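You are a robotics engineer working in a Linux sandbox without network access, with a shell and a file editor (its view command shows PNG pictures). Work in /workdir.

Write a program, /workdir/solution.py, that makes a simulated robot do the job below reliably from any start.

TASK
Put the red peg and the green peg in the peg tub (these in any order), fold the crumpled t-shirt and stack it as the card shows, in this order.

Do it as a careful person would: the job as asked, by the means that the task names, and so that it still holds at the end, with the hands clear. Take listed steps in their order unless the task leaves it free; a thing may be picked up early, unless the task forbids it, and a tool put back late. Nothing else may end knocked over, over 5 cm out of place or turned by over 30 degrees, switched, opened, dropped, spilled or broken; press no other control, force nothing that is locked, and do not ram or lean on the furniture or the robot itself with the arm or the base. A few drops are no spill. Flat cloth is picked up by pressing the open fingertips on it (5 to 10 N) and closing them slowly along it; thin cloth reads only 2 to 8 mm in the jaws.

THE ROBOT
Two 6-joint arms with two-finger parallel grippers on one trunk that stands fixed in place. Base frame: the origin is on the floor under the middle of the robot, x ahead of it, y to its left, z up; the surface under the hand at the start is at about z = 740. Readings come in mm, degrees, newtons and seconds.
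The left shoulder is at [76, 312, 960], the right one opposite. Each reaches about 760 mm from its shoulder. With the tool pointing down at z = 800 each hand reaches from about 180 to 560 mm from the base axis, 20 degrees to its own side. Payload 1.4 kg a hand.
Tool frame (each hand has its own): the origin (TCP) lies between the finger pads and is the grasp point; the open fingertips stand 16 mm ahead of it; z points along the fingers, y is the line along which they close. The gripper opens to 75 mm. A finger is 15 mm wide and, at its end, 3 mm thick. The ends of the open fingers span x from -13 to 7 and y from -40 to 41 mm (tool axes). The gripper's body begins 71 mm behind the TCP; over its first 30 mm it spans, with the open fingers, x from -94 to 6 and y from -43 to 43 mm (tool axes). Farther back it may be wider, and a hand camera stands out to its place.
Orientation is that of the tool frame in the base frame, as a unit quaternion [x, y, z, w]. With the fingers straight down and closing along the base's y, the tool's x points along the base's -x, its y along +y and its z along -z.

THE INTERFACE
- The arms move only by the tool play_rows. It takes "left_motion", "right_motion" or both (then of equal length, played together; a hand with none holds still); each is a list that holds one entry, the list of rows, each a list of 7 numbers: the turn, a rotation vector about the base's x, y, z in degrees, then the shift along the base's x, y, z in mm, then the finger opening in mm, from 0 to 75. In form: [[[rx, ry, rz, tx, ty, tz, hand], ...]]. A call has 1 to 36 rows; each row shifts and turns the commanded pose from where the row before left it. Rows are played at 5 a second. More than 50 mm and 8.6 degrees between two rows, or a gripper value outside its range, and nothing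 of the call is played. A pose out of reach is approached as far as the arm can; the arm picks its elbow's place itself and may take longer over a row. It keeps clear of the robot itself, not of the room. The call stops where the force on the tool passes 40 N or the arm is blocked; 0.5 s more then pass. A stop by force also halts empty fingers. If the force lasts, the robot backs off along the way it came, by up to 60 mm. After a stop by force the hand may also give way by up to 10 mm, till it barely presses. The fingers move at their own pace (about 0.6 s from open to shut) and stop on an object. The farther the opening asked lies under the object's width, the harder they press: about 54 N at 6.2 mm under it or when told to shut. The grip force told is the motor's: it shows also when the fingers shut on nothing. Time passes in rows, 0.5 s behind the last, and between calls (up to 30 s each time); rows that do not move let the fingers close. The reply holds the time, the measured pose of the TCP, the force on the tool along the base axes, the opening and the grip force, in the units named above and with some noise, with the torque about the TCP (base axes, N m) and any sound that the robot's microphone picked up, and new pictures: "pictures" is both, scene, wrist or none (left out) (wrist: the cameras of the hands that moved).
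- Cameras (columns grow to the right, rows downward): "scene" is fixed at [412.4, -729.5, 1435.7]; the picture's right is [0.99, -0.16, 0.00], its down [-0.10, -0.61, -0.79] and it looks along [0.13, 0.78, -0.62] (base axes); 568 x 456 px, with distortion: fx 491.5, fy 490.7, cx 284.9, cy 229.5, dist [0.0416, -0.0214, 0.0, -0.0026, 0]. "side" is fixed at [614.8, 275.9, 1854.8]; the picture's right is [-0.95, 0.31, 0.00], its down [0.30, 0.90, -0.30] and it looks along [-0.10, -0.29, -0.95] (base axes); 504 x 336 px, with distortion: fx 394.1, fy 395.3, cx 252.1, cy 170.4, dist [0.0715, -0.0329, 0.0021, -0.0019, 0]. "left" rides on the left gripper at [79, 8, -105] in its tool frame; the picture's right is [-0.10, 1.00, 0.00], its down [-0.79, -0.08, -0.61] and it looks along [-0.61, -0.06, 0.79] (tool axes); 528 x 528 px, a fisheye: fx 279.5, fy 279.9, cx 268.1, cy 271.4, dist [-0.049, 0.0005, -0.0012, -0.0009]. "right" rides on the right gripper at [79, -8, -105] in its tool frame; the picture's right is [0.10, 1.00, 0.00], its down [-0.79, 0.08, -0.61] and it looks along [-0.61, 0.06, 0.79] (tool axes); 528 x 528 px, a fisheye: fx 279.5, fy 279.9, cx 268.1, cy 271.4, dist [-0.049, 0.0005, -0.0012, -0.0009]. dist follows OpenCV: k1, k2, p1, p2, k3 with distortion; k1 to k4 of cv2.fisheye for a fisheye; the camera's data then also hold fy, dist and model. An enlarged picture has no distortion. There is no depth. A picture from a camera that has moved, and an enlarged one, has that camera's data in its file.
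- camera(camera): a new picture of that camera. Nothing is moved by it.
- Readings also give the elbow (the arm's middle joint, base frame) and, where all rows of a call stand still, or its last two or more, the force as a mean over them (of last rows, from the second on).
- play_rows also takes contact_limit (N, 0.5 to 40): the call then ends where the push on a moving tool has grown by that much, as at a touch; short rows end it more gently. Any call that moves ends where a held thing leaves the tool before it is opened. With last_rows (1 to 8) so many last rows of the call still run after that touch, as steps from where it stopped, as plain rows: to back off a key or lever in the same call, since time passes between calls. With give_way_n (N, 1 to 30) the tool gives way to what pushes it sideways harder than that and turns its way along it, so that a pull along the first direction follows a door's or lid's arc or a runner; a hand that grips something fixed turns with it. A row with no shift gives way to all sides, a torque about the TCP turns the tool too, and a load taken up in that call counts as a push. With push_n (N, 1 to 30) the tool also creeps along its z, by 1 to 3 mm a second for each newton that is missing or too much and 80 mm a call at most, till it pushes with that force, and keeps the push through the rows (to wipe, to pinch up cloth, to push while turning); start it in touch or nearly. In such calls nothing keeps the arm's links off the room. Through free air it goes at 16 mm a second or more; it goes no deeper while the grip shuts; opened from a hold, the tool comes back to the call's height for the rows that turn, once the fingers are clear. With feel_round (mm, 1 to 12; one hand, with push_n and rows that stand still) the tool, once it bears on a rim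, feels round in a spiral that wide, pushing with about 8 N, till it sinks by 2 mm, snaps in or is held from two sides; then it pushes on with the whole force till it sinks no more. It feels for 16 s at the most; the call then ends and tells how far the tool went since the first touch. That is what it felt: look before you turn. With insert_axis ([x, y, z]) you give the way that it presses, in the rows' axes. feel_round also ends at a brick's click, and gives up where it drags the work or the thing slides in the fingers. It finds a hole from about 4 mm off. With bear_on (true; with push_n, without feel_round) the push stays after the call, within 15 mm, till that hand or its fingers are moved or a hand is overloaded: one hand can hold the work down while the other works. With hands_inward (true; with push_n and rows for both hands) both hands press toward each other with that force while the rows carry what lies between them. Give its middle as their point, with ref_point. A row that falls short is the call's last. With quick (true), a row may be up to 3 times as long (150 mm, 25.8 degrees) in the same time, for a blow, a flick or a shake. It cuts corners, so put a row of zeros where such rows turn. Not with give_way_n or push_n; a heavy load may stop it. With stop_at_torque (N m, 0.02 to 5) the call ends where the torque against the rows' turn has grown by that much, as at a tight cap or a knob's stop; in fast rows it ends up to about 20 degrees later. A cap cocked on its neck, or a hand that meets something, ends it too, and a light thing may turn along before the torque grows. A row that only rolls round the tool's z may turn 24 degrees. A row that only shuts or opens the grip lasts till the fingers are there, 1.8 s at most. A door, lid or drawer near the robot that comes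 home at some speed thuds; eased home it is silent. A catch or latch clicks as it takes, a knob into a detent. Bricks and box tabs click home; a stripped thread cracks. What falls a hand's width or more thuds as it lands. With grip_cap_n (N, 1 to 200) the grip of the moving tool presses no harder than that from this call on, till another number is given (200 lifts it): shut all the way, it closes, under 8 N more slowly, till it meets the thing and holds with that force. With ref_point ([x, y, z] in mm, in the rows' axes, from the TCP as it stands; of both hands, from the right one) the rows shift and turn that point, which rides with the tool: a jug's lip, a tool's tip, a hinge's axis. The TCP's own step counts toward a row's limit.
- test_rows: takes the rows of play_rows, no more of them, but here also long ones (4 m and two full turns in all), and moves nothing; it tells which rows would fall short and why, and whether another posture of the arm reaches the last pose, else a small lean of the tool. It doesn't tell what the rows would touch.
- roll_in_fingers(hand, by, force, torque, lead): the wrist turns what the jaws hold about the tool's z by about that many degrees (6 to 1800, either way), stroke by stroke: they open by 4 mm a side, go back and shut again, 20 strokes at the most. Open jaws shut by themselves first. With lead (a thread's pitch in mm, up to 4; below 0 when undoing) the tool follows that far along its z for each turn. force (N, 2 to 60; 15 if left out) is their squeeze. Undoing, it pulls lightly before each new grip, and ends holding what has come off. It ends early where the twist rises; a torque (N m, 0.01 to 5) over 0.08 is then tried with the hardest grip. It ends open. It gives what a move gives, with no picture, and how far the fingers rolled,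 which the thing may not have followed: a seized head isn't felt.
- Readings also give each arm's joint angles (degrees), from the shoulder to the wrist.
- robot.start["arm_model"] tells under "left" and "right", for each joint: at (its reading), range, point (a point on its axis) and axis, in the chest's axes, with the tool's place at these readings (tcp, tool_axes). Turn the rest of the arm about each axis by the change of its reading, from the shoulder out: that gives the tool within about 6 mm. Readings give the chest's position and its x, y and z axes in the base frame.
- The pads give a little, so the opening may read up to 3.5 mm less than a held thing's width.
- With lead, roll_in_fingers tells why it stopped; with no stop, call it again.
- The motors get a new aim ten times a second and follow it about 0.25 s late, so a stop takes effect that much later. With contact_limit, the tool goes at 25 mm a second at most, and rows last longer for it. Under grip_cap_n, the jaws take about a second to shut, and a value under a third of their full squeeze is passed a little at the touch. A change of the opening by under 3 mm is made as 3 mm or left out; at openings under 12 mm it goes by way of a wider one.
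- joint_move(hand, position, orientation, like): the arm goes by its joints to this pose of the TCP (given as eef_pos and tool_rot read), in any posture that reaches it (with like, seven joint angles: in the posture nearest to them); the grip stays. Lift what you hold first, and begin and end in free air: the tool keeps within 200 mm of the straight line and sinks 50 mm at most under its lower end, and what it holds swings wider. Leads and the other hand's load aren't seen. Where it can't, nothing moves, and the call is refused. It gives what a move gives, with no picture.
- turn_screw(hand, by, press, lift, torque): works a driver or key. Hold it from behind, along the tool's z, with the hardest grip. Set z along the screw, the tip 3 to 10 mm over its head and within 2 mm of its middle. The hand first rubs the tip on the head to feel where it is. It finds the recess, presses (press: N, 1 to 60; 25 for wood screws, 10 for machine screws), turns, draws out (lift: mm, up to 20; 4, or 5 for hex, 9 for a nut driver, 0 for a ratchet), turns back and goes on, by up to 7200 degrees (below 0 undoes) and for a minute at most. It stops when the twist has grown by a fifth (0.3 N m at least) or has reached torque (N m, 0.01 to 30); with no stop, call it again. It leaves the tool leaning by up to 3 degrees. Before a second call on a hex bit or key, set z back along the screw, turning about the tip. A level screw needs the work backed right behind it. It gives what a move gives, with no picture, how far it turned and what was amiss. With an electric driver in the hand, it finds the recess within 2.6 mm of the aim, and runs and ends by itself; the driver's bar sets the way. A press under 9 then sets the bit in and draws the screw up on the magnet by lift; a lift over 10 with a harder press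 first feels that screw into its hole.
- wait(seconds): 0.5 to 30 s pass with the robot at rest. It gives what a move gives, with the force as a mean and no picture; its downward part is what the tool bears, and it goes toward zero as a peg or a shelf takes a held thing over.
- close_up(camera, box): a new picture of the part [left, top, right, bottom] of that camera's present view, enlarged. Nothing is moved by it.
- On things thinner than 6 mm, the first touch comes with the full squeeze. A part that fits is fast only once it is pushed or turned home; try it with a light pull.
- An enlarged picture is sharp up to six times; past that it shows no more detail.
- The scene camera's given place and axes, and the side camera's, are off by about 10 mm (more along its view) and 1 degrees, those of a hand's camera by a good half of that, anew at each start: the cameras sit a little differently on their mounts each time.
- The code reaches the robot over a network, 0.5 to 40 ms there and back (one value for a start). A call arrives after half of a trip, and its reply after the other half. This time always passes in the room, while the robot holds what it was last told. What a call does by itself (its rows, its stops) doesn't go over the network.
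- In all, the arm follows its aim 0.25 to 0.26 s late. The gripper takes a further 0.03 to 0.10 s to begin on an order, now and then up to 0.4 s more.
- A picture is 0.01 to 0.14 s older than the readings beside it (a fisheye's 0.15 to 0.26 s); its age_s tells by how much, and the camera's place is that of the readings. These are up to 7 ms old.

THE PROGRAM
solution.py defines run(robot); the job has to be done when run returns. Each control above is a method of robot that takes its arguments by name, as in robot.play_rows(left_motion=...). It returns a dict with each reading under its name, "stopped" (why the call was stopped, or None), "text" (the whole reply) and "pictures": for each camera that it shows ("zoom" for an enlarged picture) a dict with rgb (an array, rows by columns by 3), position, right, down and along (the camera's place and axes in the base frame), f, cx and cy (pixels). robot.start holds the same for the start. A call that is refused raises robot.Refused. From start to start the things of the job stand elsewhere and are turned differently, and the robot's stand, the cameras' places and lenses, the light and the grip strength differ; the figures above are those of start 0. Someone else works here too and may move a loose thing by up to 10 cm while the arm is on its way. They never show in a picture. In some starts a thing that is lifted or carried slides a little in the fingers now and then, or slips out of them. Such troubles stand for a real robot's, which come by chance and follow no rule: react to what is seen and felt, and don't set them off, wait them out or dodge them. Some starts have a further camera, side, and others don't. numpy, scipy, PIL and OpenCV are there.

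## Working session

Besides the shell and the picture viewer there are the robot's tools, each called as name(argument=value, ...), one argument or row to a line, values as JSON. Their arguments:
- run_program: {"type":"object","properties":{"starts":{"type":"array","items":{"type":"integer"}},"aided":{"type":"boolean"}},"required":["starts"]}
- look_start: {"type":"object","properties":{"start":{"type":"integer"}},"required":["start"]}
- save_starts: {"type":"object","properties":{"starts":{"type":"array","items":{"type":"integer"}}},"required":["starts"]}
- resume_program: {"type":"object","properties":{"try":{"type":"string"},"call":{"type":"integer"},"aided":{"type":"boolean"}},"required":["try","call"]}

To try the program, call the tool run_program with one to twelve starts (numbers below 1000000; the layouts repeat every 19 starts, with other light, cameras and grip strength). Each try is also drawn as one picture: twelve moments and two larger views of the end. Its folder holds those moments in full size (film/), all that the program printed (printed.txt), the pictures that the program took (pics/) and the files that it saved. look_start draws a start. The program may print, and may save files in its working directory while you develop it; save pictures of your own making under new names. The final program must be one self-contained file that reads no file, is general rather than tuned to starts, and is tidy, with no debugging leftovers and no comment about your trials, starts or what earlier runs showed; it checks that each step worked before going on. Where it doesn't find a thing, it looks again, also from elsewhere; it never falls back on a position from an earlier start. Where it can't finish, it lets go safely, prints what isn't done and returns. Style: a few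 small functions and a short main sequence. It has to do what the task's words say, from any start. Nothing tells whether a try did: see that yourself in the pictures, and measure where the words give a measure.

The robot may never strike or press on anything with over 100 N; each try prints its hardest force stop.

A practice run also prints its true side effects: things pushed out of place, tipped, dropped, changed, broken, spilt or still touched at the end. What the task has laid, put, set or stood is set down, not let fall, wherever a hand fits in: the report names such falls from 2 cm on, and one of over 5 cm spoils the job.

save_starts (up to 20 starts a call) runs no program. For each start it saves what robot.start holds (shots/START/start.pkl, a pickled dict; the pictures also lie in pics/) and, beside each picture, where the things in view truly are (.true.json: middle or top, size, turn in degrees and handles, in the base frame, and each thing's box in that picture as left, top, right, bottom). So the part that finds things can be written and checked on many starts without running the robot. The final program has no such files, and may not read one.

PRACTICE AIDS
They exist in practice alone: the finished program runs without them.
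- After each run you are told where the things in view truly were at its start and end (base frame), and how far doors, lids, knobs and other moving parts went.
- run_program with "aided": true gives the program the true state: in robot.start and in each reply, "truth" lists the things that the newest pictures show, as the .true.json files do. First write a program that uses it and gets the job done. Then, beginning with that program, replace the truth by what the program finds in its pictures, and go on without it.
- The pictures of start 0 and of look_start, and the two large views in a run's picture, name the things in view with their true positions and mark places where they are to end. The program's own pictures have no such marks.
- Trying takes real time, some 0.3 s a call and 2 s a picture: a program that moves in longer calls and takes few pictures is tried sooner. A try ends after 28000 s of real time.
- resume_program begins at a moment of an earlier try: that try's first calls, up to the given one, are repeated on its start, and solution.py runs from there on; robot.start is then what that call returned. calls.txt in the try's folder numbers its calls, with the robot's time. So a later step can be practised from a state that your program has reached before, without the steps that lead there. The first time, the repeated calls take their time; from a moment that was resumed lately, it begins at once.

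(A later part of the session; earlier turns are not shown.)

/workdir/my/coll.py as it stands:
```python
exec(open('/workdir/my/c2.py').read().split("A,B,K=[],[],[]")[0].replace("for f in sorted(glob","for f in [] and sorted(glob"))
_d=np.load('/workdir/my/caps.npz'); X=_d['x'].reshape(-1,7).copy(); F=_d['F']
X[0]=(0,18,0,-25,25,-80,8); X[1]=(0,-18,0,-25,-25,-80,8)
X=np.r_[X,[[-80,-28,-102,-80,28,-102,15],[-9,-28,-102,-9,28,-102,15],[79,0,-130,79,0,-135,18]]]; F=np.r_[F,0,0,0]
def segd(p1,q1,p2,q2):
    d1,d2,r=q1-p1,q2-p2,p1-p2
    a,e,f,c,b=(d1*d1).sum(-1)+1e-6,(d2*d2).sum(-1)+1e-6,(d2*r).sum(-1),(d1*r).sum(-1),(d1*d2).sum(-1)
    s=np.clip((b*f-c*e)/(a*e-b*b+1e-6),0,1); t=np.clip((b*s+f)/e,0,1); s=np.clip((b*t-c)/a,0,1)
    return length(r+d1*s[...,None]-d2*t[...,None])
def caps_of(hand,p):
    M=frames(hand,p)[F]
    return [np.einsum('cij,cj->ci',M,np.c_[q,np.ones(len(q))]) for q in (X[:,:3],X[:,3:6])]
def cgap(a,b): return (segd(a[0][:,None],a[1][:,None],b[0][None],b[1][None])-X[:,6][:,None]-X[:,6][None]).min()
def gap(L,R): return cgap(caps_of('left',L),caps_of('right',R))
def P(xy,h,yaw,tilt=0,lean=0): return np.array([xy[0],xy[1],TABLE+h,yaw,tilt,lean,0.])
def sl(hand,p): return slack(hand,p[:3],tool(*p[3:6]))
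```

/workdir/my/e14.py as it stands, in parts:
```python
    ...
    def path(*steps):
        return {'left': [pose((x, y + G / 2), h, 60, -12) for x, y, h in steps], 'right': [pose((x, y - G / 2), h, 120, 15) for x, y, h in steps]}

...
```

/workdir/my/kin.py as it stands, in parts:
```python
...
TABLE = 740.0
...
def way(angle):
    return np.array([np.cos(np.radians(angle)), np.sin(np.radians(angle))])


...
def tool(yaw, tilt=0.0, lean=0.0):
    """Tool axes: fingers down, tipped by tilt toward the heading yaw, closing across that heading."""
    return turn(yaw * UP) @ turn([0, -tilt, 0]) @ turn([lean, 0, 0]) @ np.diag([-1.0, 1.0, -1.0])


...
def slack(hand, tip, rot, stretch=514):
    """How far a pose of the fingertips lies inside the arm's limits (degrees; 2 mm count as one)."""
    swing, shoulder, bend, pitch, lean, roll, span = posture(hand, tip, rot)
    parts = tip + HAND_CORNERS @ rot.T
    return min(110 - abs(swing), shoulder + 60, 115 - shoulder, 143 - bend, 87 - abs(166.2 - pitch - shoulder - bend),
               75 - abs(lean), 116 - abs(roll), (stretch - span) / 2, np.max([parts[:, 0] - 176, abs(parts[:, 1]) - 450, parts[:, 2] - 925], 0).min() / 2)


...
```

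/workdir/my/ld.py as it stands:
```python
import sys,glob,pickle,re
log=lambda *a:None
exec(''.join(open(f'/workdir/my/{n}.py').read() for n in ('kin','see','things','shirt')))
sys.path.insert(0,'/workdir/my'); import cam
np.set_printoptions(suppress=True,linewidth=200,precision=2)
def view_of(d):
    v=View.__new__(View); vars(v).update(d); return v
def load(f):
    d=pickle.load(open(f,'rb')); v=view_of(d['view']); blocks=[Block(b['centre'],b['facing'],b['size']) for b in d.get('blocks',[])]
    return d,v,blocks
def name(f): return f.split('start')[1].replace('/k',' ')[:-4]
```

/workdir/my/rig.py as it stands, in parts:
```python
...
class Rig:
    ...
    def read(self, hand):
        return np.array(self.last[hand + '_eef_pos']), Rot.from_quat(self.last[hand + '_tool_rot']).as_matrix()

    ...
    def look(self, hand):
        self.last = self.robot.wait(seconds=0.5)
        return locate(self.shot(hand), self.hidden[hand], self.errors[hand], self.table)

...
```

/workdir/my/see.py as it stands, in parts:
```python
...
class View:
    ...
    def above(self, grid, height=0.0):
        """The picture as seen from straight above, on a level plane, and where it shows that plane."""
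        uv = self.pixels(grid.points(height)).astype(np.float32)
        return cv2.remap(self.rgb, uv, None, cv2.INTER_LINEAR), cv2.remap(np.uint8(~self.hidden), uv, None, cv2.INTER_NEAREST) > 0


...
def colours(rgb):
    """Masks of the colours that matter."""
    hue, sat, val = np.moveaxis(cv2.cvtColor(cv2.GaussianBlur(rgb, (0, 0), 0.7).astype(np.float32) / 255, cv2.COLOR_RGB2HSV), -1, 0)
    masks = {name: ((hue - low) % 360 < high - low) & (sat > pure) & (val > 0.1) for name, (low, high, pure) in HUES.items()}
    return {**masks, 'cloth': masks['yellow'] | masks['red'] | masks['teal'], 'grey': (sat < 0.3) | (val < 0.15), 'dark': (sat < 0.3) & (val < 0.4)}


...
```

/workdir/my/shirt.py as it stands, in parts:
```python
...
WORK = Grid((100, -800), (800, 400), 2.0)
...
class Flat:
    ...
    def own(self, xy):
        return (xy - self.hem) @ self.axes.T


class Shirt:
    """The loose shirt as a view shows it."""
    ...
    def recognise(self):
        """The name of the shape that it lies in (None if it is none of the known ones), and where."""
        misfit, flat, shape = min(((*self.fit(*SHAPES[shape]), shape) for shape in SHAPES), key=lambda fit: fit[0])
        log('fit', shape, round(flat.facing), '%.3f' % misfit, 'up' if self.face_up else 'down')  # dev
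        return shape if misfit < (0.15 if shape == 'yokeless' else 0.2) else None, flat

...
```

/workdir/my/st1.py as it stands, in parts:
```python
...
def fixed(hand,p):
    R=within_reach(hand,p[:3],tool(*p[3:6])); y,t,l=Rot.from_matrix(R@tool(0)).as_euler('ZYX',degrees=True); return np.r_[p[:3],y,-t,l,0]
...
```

```bash
cd /workdir; cat my/st1.py my/st2.py; sed -n 1,30p my/c2.py
```

```text
C={}; exec(open("/workdir/my/coll.py").read(),C); globals().update({k:C[k] for k in 'P gap sl way np itertools tool slack within_reach Rot TABLE'.split()})
def fixed(hand,p):
    R=within_reach(hand,p[:3],tool(*p[3:6])); y,t,l=Rot.from_matrix(R@tool(0)).as_euler('ZYX',degrees=True); return np.r_[p[:3],y,-t,l,0]
def rate(L,R):
    L2,R2=fixed('left',L),fixed('right',R)
    return round(sl('left',L2)),round(sl('right',R2)),round(gap(L2,R2))
if __name__=='__main__':
  G=165
  print('pick')
  for c in ((355,-70),(335,-50),(375,-90)):
    res=[]
    for ly,lt,ll,ry,rt,rl in itertools.product((-60,-45,-30,-15),(0,10,20,30),(0,-12),(30,45,60),(10,20,30),(0,12,-12)):
        L,R=P((c[0]+G/2,c[1]),0,ly,lt,ll),P((c[0]-G/2,c[1]),0,ry,rt,rl)
        if min(sl('left',L),sl('right',R))>=3: res.append((round(gap(L,R)),ly,lt,ll,ry,rt,rl))
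    print(c,sorted(res,key=lambda r:-min(r[0],35)+(abs(r[2])+abs(r[3])+abs(r[5])+abs(r[6]))/4)[:6])
  print('carry')
  for yc in (-120,-175):
    res=[]
    for ly,lt,ry,rt in itertools.product((20,30,45,55),(0,-10,-20),(105,120,130),(0,12,24)):
        r=np.array([rate(P((x,yc+G/2),h,ly,lt),P((x,yc-G/2),h,ry,rt)) for x,h in ((425,440),(225,205),(340,115),(425,30))])
        res.append((tuple(r.min(0).tolist()),ly,lt,ry,rt,r[:,2].tolist()))
    for r in sorted(res,key=lambda r:-r[0][2])[:30:3]: print(yc,r)
import sys; sys.path.insert(0,"/workdir/my"); from st1 import *
def along(steps,n=6):
    out=[]
    for (a,b),(c,d) in zip(steps,steps[1:]):
        out.append(np.min([rate(a+(c-a)*s,b+(d-b)*s) for s in np.arange(n+1)/n],0).tolist())
    return out
def pair(c,h,t,G,l,r): return P(c+G/2*way(t),h,*l),P(c-G/2*way(t),h,*r)
if __name__=='__main__':
  G=165
  for c in ((355,-70),(335,-50),(375,-90)):
   for yc in (-120,-175):
    c=np.array(c)
    st=[(P(c+(G/2,150),150,-45,20),P(c+(-G/2,-110),150,45,30)),pair(c,130,0,G,(-45,20),(45,30)),pair(c,0,0,G,(-45,20),(45,30)),pair(c,70,0,G,(-45,20),(45,30)),pair(c+(0,-20),280,35,G,(-12,10),(75,32,-10)),pair(np.array([380,yc]),440,70,G,(22,0),(105,25)),
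        pair(np.array([425,yc]),450,90,G,(40,-10),(120,20)),pair(np.array([225,yc]),205,90,G,(40,-10),(120,20)),pair(np.array([425,yc]),30,90,G,(40,-10),(120,20))]
    print(c,yc,along(st))
exec(''.join(open(f'/workdir/my/{n}.py').read() for n in ('kin',)))
import pickle,glob,re
np.set_printoptions(suppress=True,precision=0,linewidth=200)
S=[]
for f in sorted(glob.glob('/workdir/runs/021_start*/coll.pkl')): S+=pickle.load(open(f,'rb'))
def frames(hand,p):
    rot=tool(*p[3:6]); tip=p[:3]
    sw,sh,be,pi,le,ro,span=posture(hand,tip,rot)
    out=np.r_[way(sw),0]; side=np.r_[way(sw+90),0]
    w=tip-182.3*rot[:,2]-44*rot[:,0]
    pi=np.radians(pi); ahead=np.cos(pi)*out+np.sin(pi)*UP; down=np.sin(pi)*out-np.cos(pi)*UP
    elbow=BASE[hand]+20*out+264*(np.sin(np.radians(sh))*out+np.cos(np.radians(sh))*UP)
    fd=np.sin(np.radians(sh+be))*out+np.cos(np.radians(sh+be))*UP
    # frames: tool (origin tip), link4 (origin w; ahead, side, down), forearm (origin joint4; along, side, normal)
    j4=w-74*down
    return np.array([np.c_[rot,tip],np.c_[ahead,side,down,w],np.c_[fd,side,np.cross(fd,side),j4]])
A,B,K=[],[],[]
for L,Rs,t in S:
    if t.startswith('every'):
        for r in (Rs[-1],): A.append(frames('left',L)); B.append(frames('right',r)); K.append(1)
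    else:
        m=re.search(r'row (\d+): the arm would meet the other',t)
        if not m or 'left hand would' in t: continue
        k=int(m.group(1))
        if k<=2: continue
        A.append(frames('left',L)); B.append(frames('right',(Rs[k-1]+Rs[k-2])/2)); K.append(0)
A,B,K=map(np.array,(A,B,K)); print(len(K),(K==0).sum())
# capsules: frame, p0, p1, r
caps=[(0,(0,20,-5),(-30,20,-80),12),(0,(0,-20,-5),(-30,-20,-80),12),(0,(-60,0,-105),(-25,0,-105),42),(0,(-44,0,-110),(-44,0,-190),38),(0,(79,0,-125),(30,0,-130),30),(0,(0,0,-200),(90,0,-200),10),
      (1,(0,0,0),(60,0,0),35),(1,(40,0,0),(0,0,-74),35),(2,(0,0,0),(-250,0,-30),35)]
```

```bash
cd /workdir; cat > my/st3.py <<'E'
import sys; sys.path.insert(0,"/workdir/my"); from st1 import *
from multiprocessing import Pool
G=160; X=360
def caps(hand,p): return C['caps_of'](hand,p)
def options(hand,xy,h,yaws,tilts,leans,need):
    out=[]
    for y,t,l in itertools.product(yaws,tilts,leans):
        p=P(xy,h,y,t,l); R=tool(y,t,l)
        low=(p[:3]+C['HAND_SKIN'][4:]@R.T)[:,2].min()-TABLE
        if slack(hand,p[:3],R,505)>=need and low>h+5: out.append(((y,t,l),caps(hand,p),np.degrees(np.arccos(-R[2,2]))))
    return out
def search(a):
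    y,h=a
    Ls=options('left',(X-G/2,y),h,range(-165,46,15),range(-45,61,15),(-30,-15,0,15,30),3)
    Rs=options('right',(X+G/2,y),h,range(-90,136,15),range(-30,46,15),(-30,-15,0,15,30),3)
    Ls=[l for l in Ls if l[2]<min(q[2] for q in Ls)+22]; Rs=[r for r in Rs if r[2]<36]
    res=[(round(C['cgap'](l[1],r[1])),l[0],r[0],round(l[2]),round(r[2])) for l in Ls for r in Rs]
    res.sort(key=lambda r:-min(r[0],45)+(r[3]+r[4])/2)
    return a,len(Ls),len(Rs),res[:10]
if __name__=='__main__':
  for a,nl,nr,res in Pool(2).map(search,[(-140,0),(-200,0),(20,155),(-110,200),(-318,25),(-280,25)]):
    print(a,nl,nr)
    for r in res: print('   ',r)
E
time python3 my/st3.py
```

```text
(-140, 0) 49 222
    (70, (-135, 0, 0), (-90, 0, 0), 0, 0)
    (50, (-135, 0, 0), (-75, 0, 0), 0, 0)
    (51, (-135, 0, 0), (30, 0, 0), 0, 0)
    (59, (-135, 0, 0), (45, 0, 0), 0, 0)
    (55, (-135, 0, 0), (60, 0, 0), 0, 0)
    (53, (-135, 0, 0), (75, 0, 0), 0, 0)
    (50, (-135, 0, 0), (90, 0, 0), 0, 0)
    (75, (-120, 0, 0), (-90, 0, 0), 0, 0)
    (64, (-120, 0, 0), (-75, 0, 0), 0, 0)
    (45, (-120, 0, 0), (-60, 0, 0), 0, 0)
(-200, 0) 48 233
    (49, (30, 0, -15), (-90, 0, 0), 15, 0)
    (50, (30, 0, -15), (-75, 0, 0), 15, 0)
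    (48, (30, 0, -15), (45, 0, 0), 15, 0)
    (66, (45, 0, -15), (-90, 0, 0), 15, 0)
    (55, (45, 0, -15), (-75, 0, 0), 15, 0)
    (47, (45, 0, -15), (30, 0, 0), 15, 0)
    (64, (45, 0, -15), (45, 0, 0), 15, 0)
    (60, (45, 0, -15), (60, 0, 0), 15, 0)
    (58, (45, 0, -15), (75, 0, 0), 15, 0)
    (49, (45, 0, -15), (90, 0, 0), 15, 0)
(20, 155) 108 95
    (48, (-165, -15, 0), (-75, 0, 0), 15, 0)
    (47, (-150, 0, 15), (-75, 0, 0), 15, 0)
    (50, (30, 0, -15), (-75, 0, 0), 15, 0)
    (55, (45, 0, -15), (-75, 0, 0), 15, 0)
    (44, (-150, 0, 0), (-75, -15, 0), 0, 15)
    (44, (45, 0, 0), (-75, -15, 0), 0, 15)
    (70, (-165, -15, 15), (-75, 0, 0), 21, 0)
    (55, (-150, -15, 15), (-75, 0, 0), 21, 0)
    (48, (-135, -15, 15), (-75, 0, 0), 21, 0)
    (50, (-135, 15, 15), (-75, 0, 0), 21, 0)
(-110, 200) 105 134
    (46, (45, 0, -15), (-90, 0, 0), 15, 0)
    (43, (30, 0, -15), (-90, 0, 0), 15, 0)
    (43, (45, 0, -15), (-75, 0, 0), 15, 0)
    (55, (-165, -15, 15), (-90, 0, 0), 21, 0)
    (50, (-165, -15, 15), (-75, 0, 0), 21, 0)
    (55, (45, -15, -15), (-90, 0, 0), 21, 0)
    (41, (30, 0, -15), (-75, 0, 0), 15, 0)
    (43, (-150, -15, 15), (-90, 0, 0), 21, 0)
    (42, (-165, -15, 15), (-60, 0, 0), 21, 0)
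    (46, (-165, -30, 0), (-90, 0, 0), 30, 0)
(-318, 25) 9 220
    (80, (-90, 45, 0), (-90, 0, 0), 45, 0)
    (85, (-90, 45, 0), (-75, 0, 0), 45, 0)
    (73, (-90, 45, 0), (-60, 0, 0), 45, 0)
    (53, (-90, 45, 0), (-45, 0, 0), 45, 0)
    (51, (-90, 45, 0), (30, 0, 0), 45, 0)
    (71, (-90, 45, 0), (45, 0, 0), 45, 0)
    (83, (-90, 45, 0), (60, 0, 0), 45, 0)
    (75, (-90, 45, 0), (75, 0, 0), 45, 0)
    (65, (-90, 45, 0), (90, 0, 0), 45, 0)
    (53, (-90, 45, 0), (105, 0, 0), 45, 0)
(-280, 25) 21 225
    (53, (15, 0, -30), (-90, 0, 0), 30, 0)
    (47, (15, 0, -30), (-75, 0, 0), 30, 0)
    (55, (15, 0, -30), (30, 0, 0), 30, 0)
    (49, (15, 0, -30), (45, 0, 0), 30, 0)
    (44, (15, 0, -30), (60, 0, 0), 30, 0)
    (49, (-165, 15, 30), (-90, 0, 0), 33, 0)
    (45, (-165, 15, 30), (-15, 0, 0), 33, 0)
    (49, (-165, 15, 30), (0, 0, 0), 33, 0)
    (61, (-165, 15, 30), (15, 0, 0), 33, 0)
    (60, (-165, 15, 30), (30, 0, 0), 33, 0)
real	0m3.625s
user	0m5.559s
sys	0m0.202s
```

```bash
cd /workdir; cat > my/st4.py <<'E'
import sys; sys.path.insert(0,"/workdir/my"); from st1 import *
from multiprocessing import Pool
G=160
caps=C['caps_of']
ENDS=[(188,70),(188,263),(236,64),(236,216),(233,381),(188,150)]
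def opts(hand,side,yaws):
    out=[]
    for y,t,l in itertools.product(yaws,range(-45,46,8),range(-40,41,8)):
        R=tool(y,t,l); inc=np.degrees(np.arccos(-R[2,2]))
        if inc>46: continue
        ps=[P((x,yy+side*G/2),60,y,t,l) for x,yy in ENDS]
        s=min(slack(hand,p[:3],R,508) for p in ps)
        if s>=1.5: out.append(((y,t,l),[caps(hand,p) for p in ps],round(inc),round(s)))
    return out
Ls=opts('left',1,range(-120,61,15)); Rs=opts('right',-1,range(-45,136,15))
print(len(Ls),len(Rs))
for nm,S in (('L',Ls),('R',Rs)):
    for y in sorted({o[0][0] for o in S}): print(nm,[(o[0],o[2],o[3]) for o in sorted((o for o in S if o[0][0]==y),key=lambda o:o[2])[:4]])
def f(l): return [(round(min(C['cgap'](a,b) for a,b in zip(l[1],r[1]))),l[0],r[0],l[2],r[2]) for r in Rs if r[0][0]<=105]
res=sum(Pool(2).map(f,[l for l in Ls if -105<=l[0][0]<=-30]),[])
for ly in range(-105,-29,15):
    for ry in range(30,106,15):
        r=sorted((r for r in res if r[1][0]==ly and r[2][0]==ry),key=lambda r:-min(r[0],35)+(r[3]+r[4])/2)[:1]
        if r: print(r[0])
E
time python3 my/st4.py
```

```text
292 2
L [((-105, -5, -40), 40, 4), ((-105, -13, -40), 42, 6), ((-105, -21, -40), 44, 3)]
L [((-90, -5, -24), 24, 7), ((-90, -13, -24), 27, 7), ((-90, -21, -24), 31, 7), ((-90, -5, -32), 32, 10)]
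L [((-75, -13, -16), 21, 2), ((-75, -5, -24), 24, 7), ((-75, 3, -24), 24, 5), ((-75, -21, -16), 26, 4)]
L [((-60, -13, -16), 21, 5), ((-60, -21, -8), 22, 2), ((-60, -5, -24), 24, 7), ((-60, 3, -24), 24, 4)]
L [((-45, -13, -8), 15, 2), ((-45, -13, -16), 21, 3), ((-45, -21, -8), 22, 7), ((-45, -21, -16), 26, 6)]
L [((-30, -13, 0), 13, 2), ((-30, -13, -8), 15, 5), ((-30, -21, 0), 21, 8), ((-30, -13, -16), 21, 3)]
L [((-15, -13, 0), 13, 5), ((-15, -13, -8), 15, 5), ((-15, -13, 8), 15, 5), ((-15, -21, 0), 21, 8)]
L [((0, -13, 0), 13, 5), ((0, -13, -8), 15, 5), ((0, -13, 8), 15, 5), ((0, -21, 0), 21, 8)]
L [((15, -13, 0), 13, 5), ((15, -13, -8), 15, 5), ((15, -13, 8), 15, 5), ((15, -21, 0), 21, 8)]
L [((30, -13, 0), 13, 2), ((30, -13, 8), 15, 5), ((30, -21, 0), 21, 8), ((30, -13, 16), 21, 3)]
L [((45, -13, 8), 15, 2), ((45, -13, 16), 21, 3), ((45, -21, 8), 22, 7), ((45, -21, 16), 26, 6)]
L [((60, -13, 16), 21, 5), ((60, -21, 8), 22, 2), ((60, -5, 24), 24, 7), ((60, 3, 24), 24, 4)]
R [((-30, -37, 24), 43, 3)]
R [((-15, -29, 32), 42, 2)]
real	0m2.167s
user	0m2.150s
sys	0m0.136s
```

```bash
cd /workdir; python3 - <<'E'
import re
s=open('my/st4.py').read()
s=s.replace("ps=[P((x,yy+side*G/2),60,y,t,l) for x,yy in ENDS]\n        s=min(slack(hand,p[:3],R,508) for p in ps)","ps=[fixed(hand,P((x,yy+side*G/2),60,y,t,l)) for x,yy in ENDS]\n        s=min(sl(hand,p) for p in ps)")
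s=s.replace("range(-120,61,15)","range(-105,-29,15)").replace("range(-45,136,15)","range(30,106,15)").replace("if inc>46","if inc>40")
open('my/st4.py','w').write(s)
E
time python3 my/st4.py
```

```text
279 65
L [((-105, 3, -8), 9, 2), ((-105, 11, 0), 11, 2), ((-105, 11, -8), 14, 2), ((-105, 3, -16), 16, 2)]
L [((-90, 3, 0), 3, 2), ((-90, -5, -8), 9, 2), ((-90, 3, -8), 9, 2), ((-90, 11, 0), 11, 2)]
L [((-75, 3, 0), 3, 2), ((-75, -5, 0), 5, 2), ((-75, -5, -8), 9, 2), ((-75, -5, 8), 9, 2)]
L [((-60, 3, 0), 3, 2), ((-60, -5, 0), 5, 2), ((-60, -5, -8), 9, 2), ((-60, -5, 8), 9, 2)]
L [((-45, 3, 0), 3, 2), ((-45, -5, 0), 5, 2), ((-45, -5, -8), 9, 2), ((-45, -5, 8), 9, 2)]
L [((-30, 3, 0), 3, 2), ((-30, -5, 0), 5, 2), ((-30, -5, -8), 9, 2), ((-30, -5, 8), 9, 2)]
R [((30, -5, 24), 24, 2), ((30, 3, 32), 32, 2), ((30, -29, 16), 33, 3), ((30, -29, 24), 37, 7)]
R [((45, -13, 24), 27, 3), ((45, -21, 24), 31, 7), ((45, -5, 32), 32, 4), ((45, -29, 16), 33, 3)]
R [((60, -5, 24), 24, 5), ((60, 3, 24), 24, 4), ((60, -13, 24), 27, 7), ((60, -21, 24), 31, 3)]
R [((75, -5, 24), 24, 3), ((75, 3, 24), 24, 3), ((75, 11, 24), 26, 3), ((75, -13, 24), 27, 3)]
R [((90, -5, 24), 24, 2), ((90, 3, 24), 24, 3), ((90, 11, 24), 26, 5), ((90, 19, 24), 30, 7)]
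R [((105, 19, 16), 25, 4), ((105, 11, 24), 26, 2), ((105, 19, 24), 30, 4), ((105, 27, 16), 31, 6)]
(39, (-105, 27, -8), (30, -5, 24), 28, 24)
(37, (-105, 27, -8), (45, -13, 24), 28, 27)
(39, (-105, 27, -8), (60, 3, 32), 28, 32)
(35, (-105, 35, -8), (75, 3, 24), 36, 24)
(37, (-105, 27, -16), (90, 19, 24), 31, 30)
(40, (-105, 27, -8), (105, 27, 16), 28, 31)
(41, (-90, 27, -16), (30, -5, 24), 31, 24)
(39, (-90, 19, -16), (45, -5, 32), 25, 32)
(33, (-90, 27, -16), (60, 3, 24), 31, 24)
(39, (-90, 27, -24), (75, 11, 24), 36, 26)
(35, (-90, 19, -16), (90, 27, 24), 25, 36)
(33, (-90, 27, -16), (105, 19, 16), 31, 25)
(42, (-75, 19, -24), (30, -5, 24), 30, 24)
(40, (-75, 11, -24), (45, -5, 32), 26, 32)
(37, (-75, 19, -24), (60, 3, 24), 30, 24)
(38, (-75, 19, -24), (75, 11, 24), 30, 26)
(43, (-75, 19, -24), (90, 19, 24), 30, 30)
(35, (-75, 19, -24), (105, 19, 16), 30, 25)
(38, (-60, 3, -16), (30, -21, 32), 16, 38)
(37, (-60, 3, -24), (45, -5, 32), 24, 32)
(38, (-60, 11, -16), (60, 19, 32), 19, 37)
(35, (-60, 3, -24), (75, 27, 24), 24, 36)
(35, (-60, 11, -24), (90, 19, 24), 26, 30)
(38, (-60, 11, -24), (105, 27, 16), 26, 31)
(37, (-45, 3, -16), (30, -21, 32), 16, 38)
(48, (-45, -5, -32), (45, -5, 32), 32, 32)
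(38, (-45, 3, -16), (60, 19, 32), 16, 37)
(45, (-45, -5, -32), (75, 11, 24), 32, 26)
(42, (-45, -5, -24), (90, 27, 24), 24, 36)
(42, (-45, 3, -16), (105, 35, 8), 16, 36)
(48, (-30, -5, -8), (30, -21, 32), 9, 38)
(34, (-30, -13, -16), (45, -5, 32), 21, 32)
(40, (-30, -5, -8), (60, 19, 32), 9, 37)
(41, (-30, -5, -24), (75, 11, 24), 24, 26)
(37, (-30, 3, -16), (90, 27, 24), 16, 36)
(38, (-30, -5, -8), (105, 35, 8), 9, 36)
real	0m17.390s
user	0m20.286s
sys	0m0.115s
```

```bash
cd /workdir; cat > my/st5.py <<'E'
import sys; sys.path.insert(0,"/workdir/my"); from st1 import *
from multiprocessing import Pool
G=160
caps=C['caps_of']
def opts(hand,side,yaws,mids,h,across,most):
    out=[]
    for y,t,l in itertools.product(yaws,range(-40,41,8),range(-40,41,8)):
        R=tool(y,t,l)
        ps=[fixed(hand,P(np.array(m)+side*G/2*way(across),h,y,t,l)) for m in mids]
        inc=max(np.degrees(np.arccos(-tool(*p[3:6])[2,2])) for p in ps[:1])
        if inc>most or np.abs(ps[0][3:6]-(y,t,l)).max()>3: continue
        s=min(sl(hand,p) for p in ps)
        if s>=1.5: out.append(((y,t,l),[caps(hand,p) for p in ps],round(inc),round(s)))
    return out
def search(a):
    mids,h,across,ly,ry,most=a
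    Ls=opts('left',1,ly,mids,h,across,most); Rs=opts('right',-1,ry,mids,h,across,most)
    res=[(round(min(C['cgap'](a,b) for a,b in zip(l[1],r[1]))),l[0],r[0],l[2],r[2]) for l in Ls for r in Rs]
    out=[]
    for y1 in ly:
        for y2 in ry: out+=sorted((r for r in res if r[1][0]==y1 and r[2][0]==y2),key=lambda r:-min(r[0],38)+(r[3]+r[4])/2)[:2]
    return a,out
for a,out in Pool(2).map(search,[([(360,-122),(345,-100),(375,-150)],0,180,(30,42),(105,118,130),25),
   ([(360,-100)],270,180,(30,),(110,125),45),
   ([(400,-40)],290,135,(-20,0),(85,100),50),
   ([(480,100),(430,70),(430,263),(480,216)],285,90,(-55,-40),(45,60),58)]):
    print(a)
    for r in out: print('   ',r)
E
time python3 my/st5.py
```

```text
([(360, -122), (345, -100), (375, -150)], 0, 180, (30, 42), (105, 118, 130), 25)
    (39, (30, 0, 0), (105, 16, 16), 0, 22)
    (34, (30, 0, -8), (105, 0, 8), 8, 8)
    (37, (30, 0, -8), (118, 16, 16), 8, 22)
    (33, (30, 8, -8), (118, 8, 8), 11, 11)
    (35, (30, 16, 8), (130, 16, 8), 18, 18)
    (34, (30, 0, -16), (130, 16, 16), 16, 22)
    (38, (42, 8, -8), (105, 0, 0), 11, 0)
    (38, (42, 8, -8), (105, 0, 8), 11, 8)
    (33, (42, 8, -8), (118, 0, 8), 11, 8)
    (39, (42, 8, -8), (118, 16, 8), 11, 18)
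    (39, (42, 8, -8), (130, 16, 16), 11, 22)
    (38, (42, 0, -16), (130, 16, 8), 16, 18)
([(360, -100)], 270, 180, (30,), (110, 125), 45)
    (38, (30, 8, -24), (110, 24, -8), 25, 25)
    (38, (30, 8, -32), (110, 16, -8), 33, 18)
    (37, (30, 0, -16), (125, 32, -16), 16, 35)
    (38, (30, 8, -16), (125, 32, -16), 18, 35)
([(400, -40)], 290, 135, (-20, 0), (85, 100), 50)
    (46, (-20, 8, -8), (85, 32, 0), 14, 32)
    (44, (-20, 16, 0), (85, 32, 0), 16, 32)
    (38, (-20, 8, -16), (100, 24, -8), 18, 26)
    (46, (-20, 8, -8), (100, 32, -8), 14, 33)
    (37, (0, 8, -8), (85, 24, -8), 13, 25)
    (38, (0, 16, -16), (85, 16, -8), 22, 19)
    (43, (0, 0, -16), (100, 16, -16), 17, 22)
    (42, (0, 8, -8), (100, 24, -8), 13, 26)
([(480, 100), (430, 70), (430, 263), (480, 216)], 285, 90, (-55, -40), (45, 60), 58)
    (37, (-55, 16, 0), (45, 32, -8), 19, 35)
    (51, (-55, 16, 8), (45, 40, 0), 18, 40)
    (41, (-55, 16, 0), (60, 32, -16), 19, 35)
    (47, (-55, 16, 0), (60, 32, -8), 19, 35)
    (46, (-40, 16, 0), (45, 32, -8), 19, 35)
    (40, (-40, 16, 0), (45, 32, -16), 19, 37)
    (41, (-40, 16, 8), (60, 32, -16), 18, 35)
    (43, (-40, 16, 8), (60, 32, -8), 18, 35)
real	0m8.085s
user	0m10.911s
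sys	0m0.138s
```

```bash
cd /workdir; cp my/fold.py my/old/fold_032.py; cp my/spread.py my/old/spread_032.py; cp my/shirt.py my/old/shirt_032.py; cat > /tmp/a.py <<'E'
exec(open('/workdir/my/ld.py').read())
for f in sorted(glob.glob('/workdir/runs/03[12]_start*/k*look.pkl')+glob.glob('/workdir/runs/03[12]_start*/k*held.pkl')):
    d,v,b=load(f); s=Shirt(v,b); t=d['truth']
    if not t: continue
    shape,flat=s.recognise()
    if not shape: continue
    P=np.array(t['own_corners'])[:,:2]; u=flat.own(P)[:,0]
    m=colours(v.above(WORK,3)[0])
    print(name(f).ljust(11),shape.ljust(9),'UP  ' if u[3]>u[2] else 'down',(s.mask&m['red']).sum()*4,(s.mask&m['teal']).sum()*4)
E
python3 /tmp/a.py | sort -k3,4 | column -c 200
```

```text
bash: column: command not found
```

```bash
cd /workdir; python3 /tmp/a.py | sort -k3,4 | paste - - - 
```

```text
2 05_look   diagonal  UP   1836 4084	2 15_look   diagonal  UP   0 0	7 07_look   diagonal  UP   1744 0
0 04_look   diagonal  down 0 0	0 07_look   diagonal  down 0 0	1 04_look   diagonal  down 0 0
2 04_look   diagonal  down 0 0	3 04_look   diagonal  down 0 0	6 04_look   diagonal  down 0 0
8 06_look   diagonal  down 0 0	0 05_look   mirrored  UP   1628 4904	6 08_look   mirrored  UP   1552 4512
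6 09_look   mirrored  UP   1520 4456	1 09_look   mirrored  down 0 0	0 09_look   whole     UP   1932 4772
3 06_look   whole     UP   1672 3980	5 05_look   whole     UP   1228 3460	5 09_look   whole     UP   1332 2596
8 08_look   whole     UP   1564 2664	2 07_look   whole     down 0 0	7 09_look   whole     down 0 0
0 05_look   yokeless  UP   0 0	0 08_look   yokeless  UP   0 0	1 05_look   yokeless  UP   0 184
2 05_look   yokeless  UP   0 0	3 04_look   yokeless  UP   1508 4636	3 05_look   yokeless  UP   0 0
4 04_look   yokeless  UP   0 0	5 04_look   yokeless  UP   0 0	5 04_look   yokeless  UP   0 1768
5 08_look   yokeless  UP   0 0	6 05_look   yokeless  UP   0 680	8 04_look   yokeless  UP   0 4192
8 07_look   yokeless  UP   0 0	2 06_look   yokeless  down 0 0	7 06_look   yokeless  down 0 0
7 08_look   yokeless  down 0 0	16 05_look  diagonal  UP   1780 5016	12 04_look  diagonal  down 0 0
16 07_look  mirrored  UP   132 864	10 05_look  mirrored  down 0 0	10 04_look  yokeless  UP   0 0
12 04_look  yokeless  UP   0 3520	12 05_look  yokeless  UP   0 0	
```

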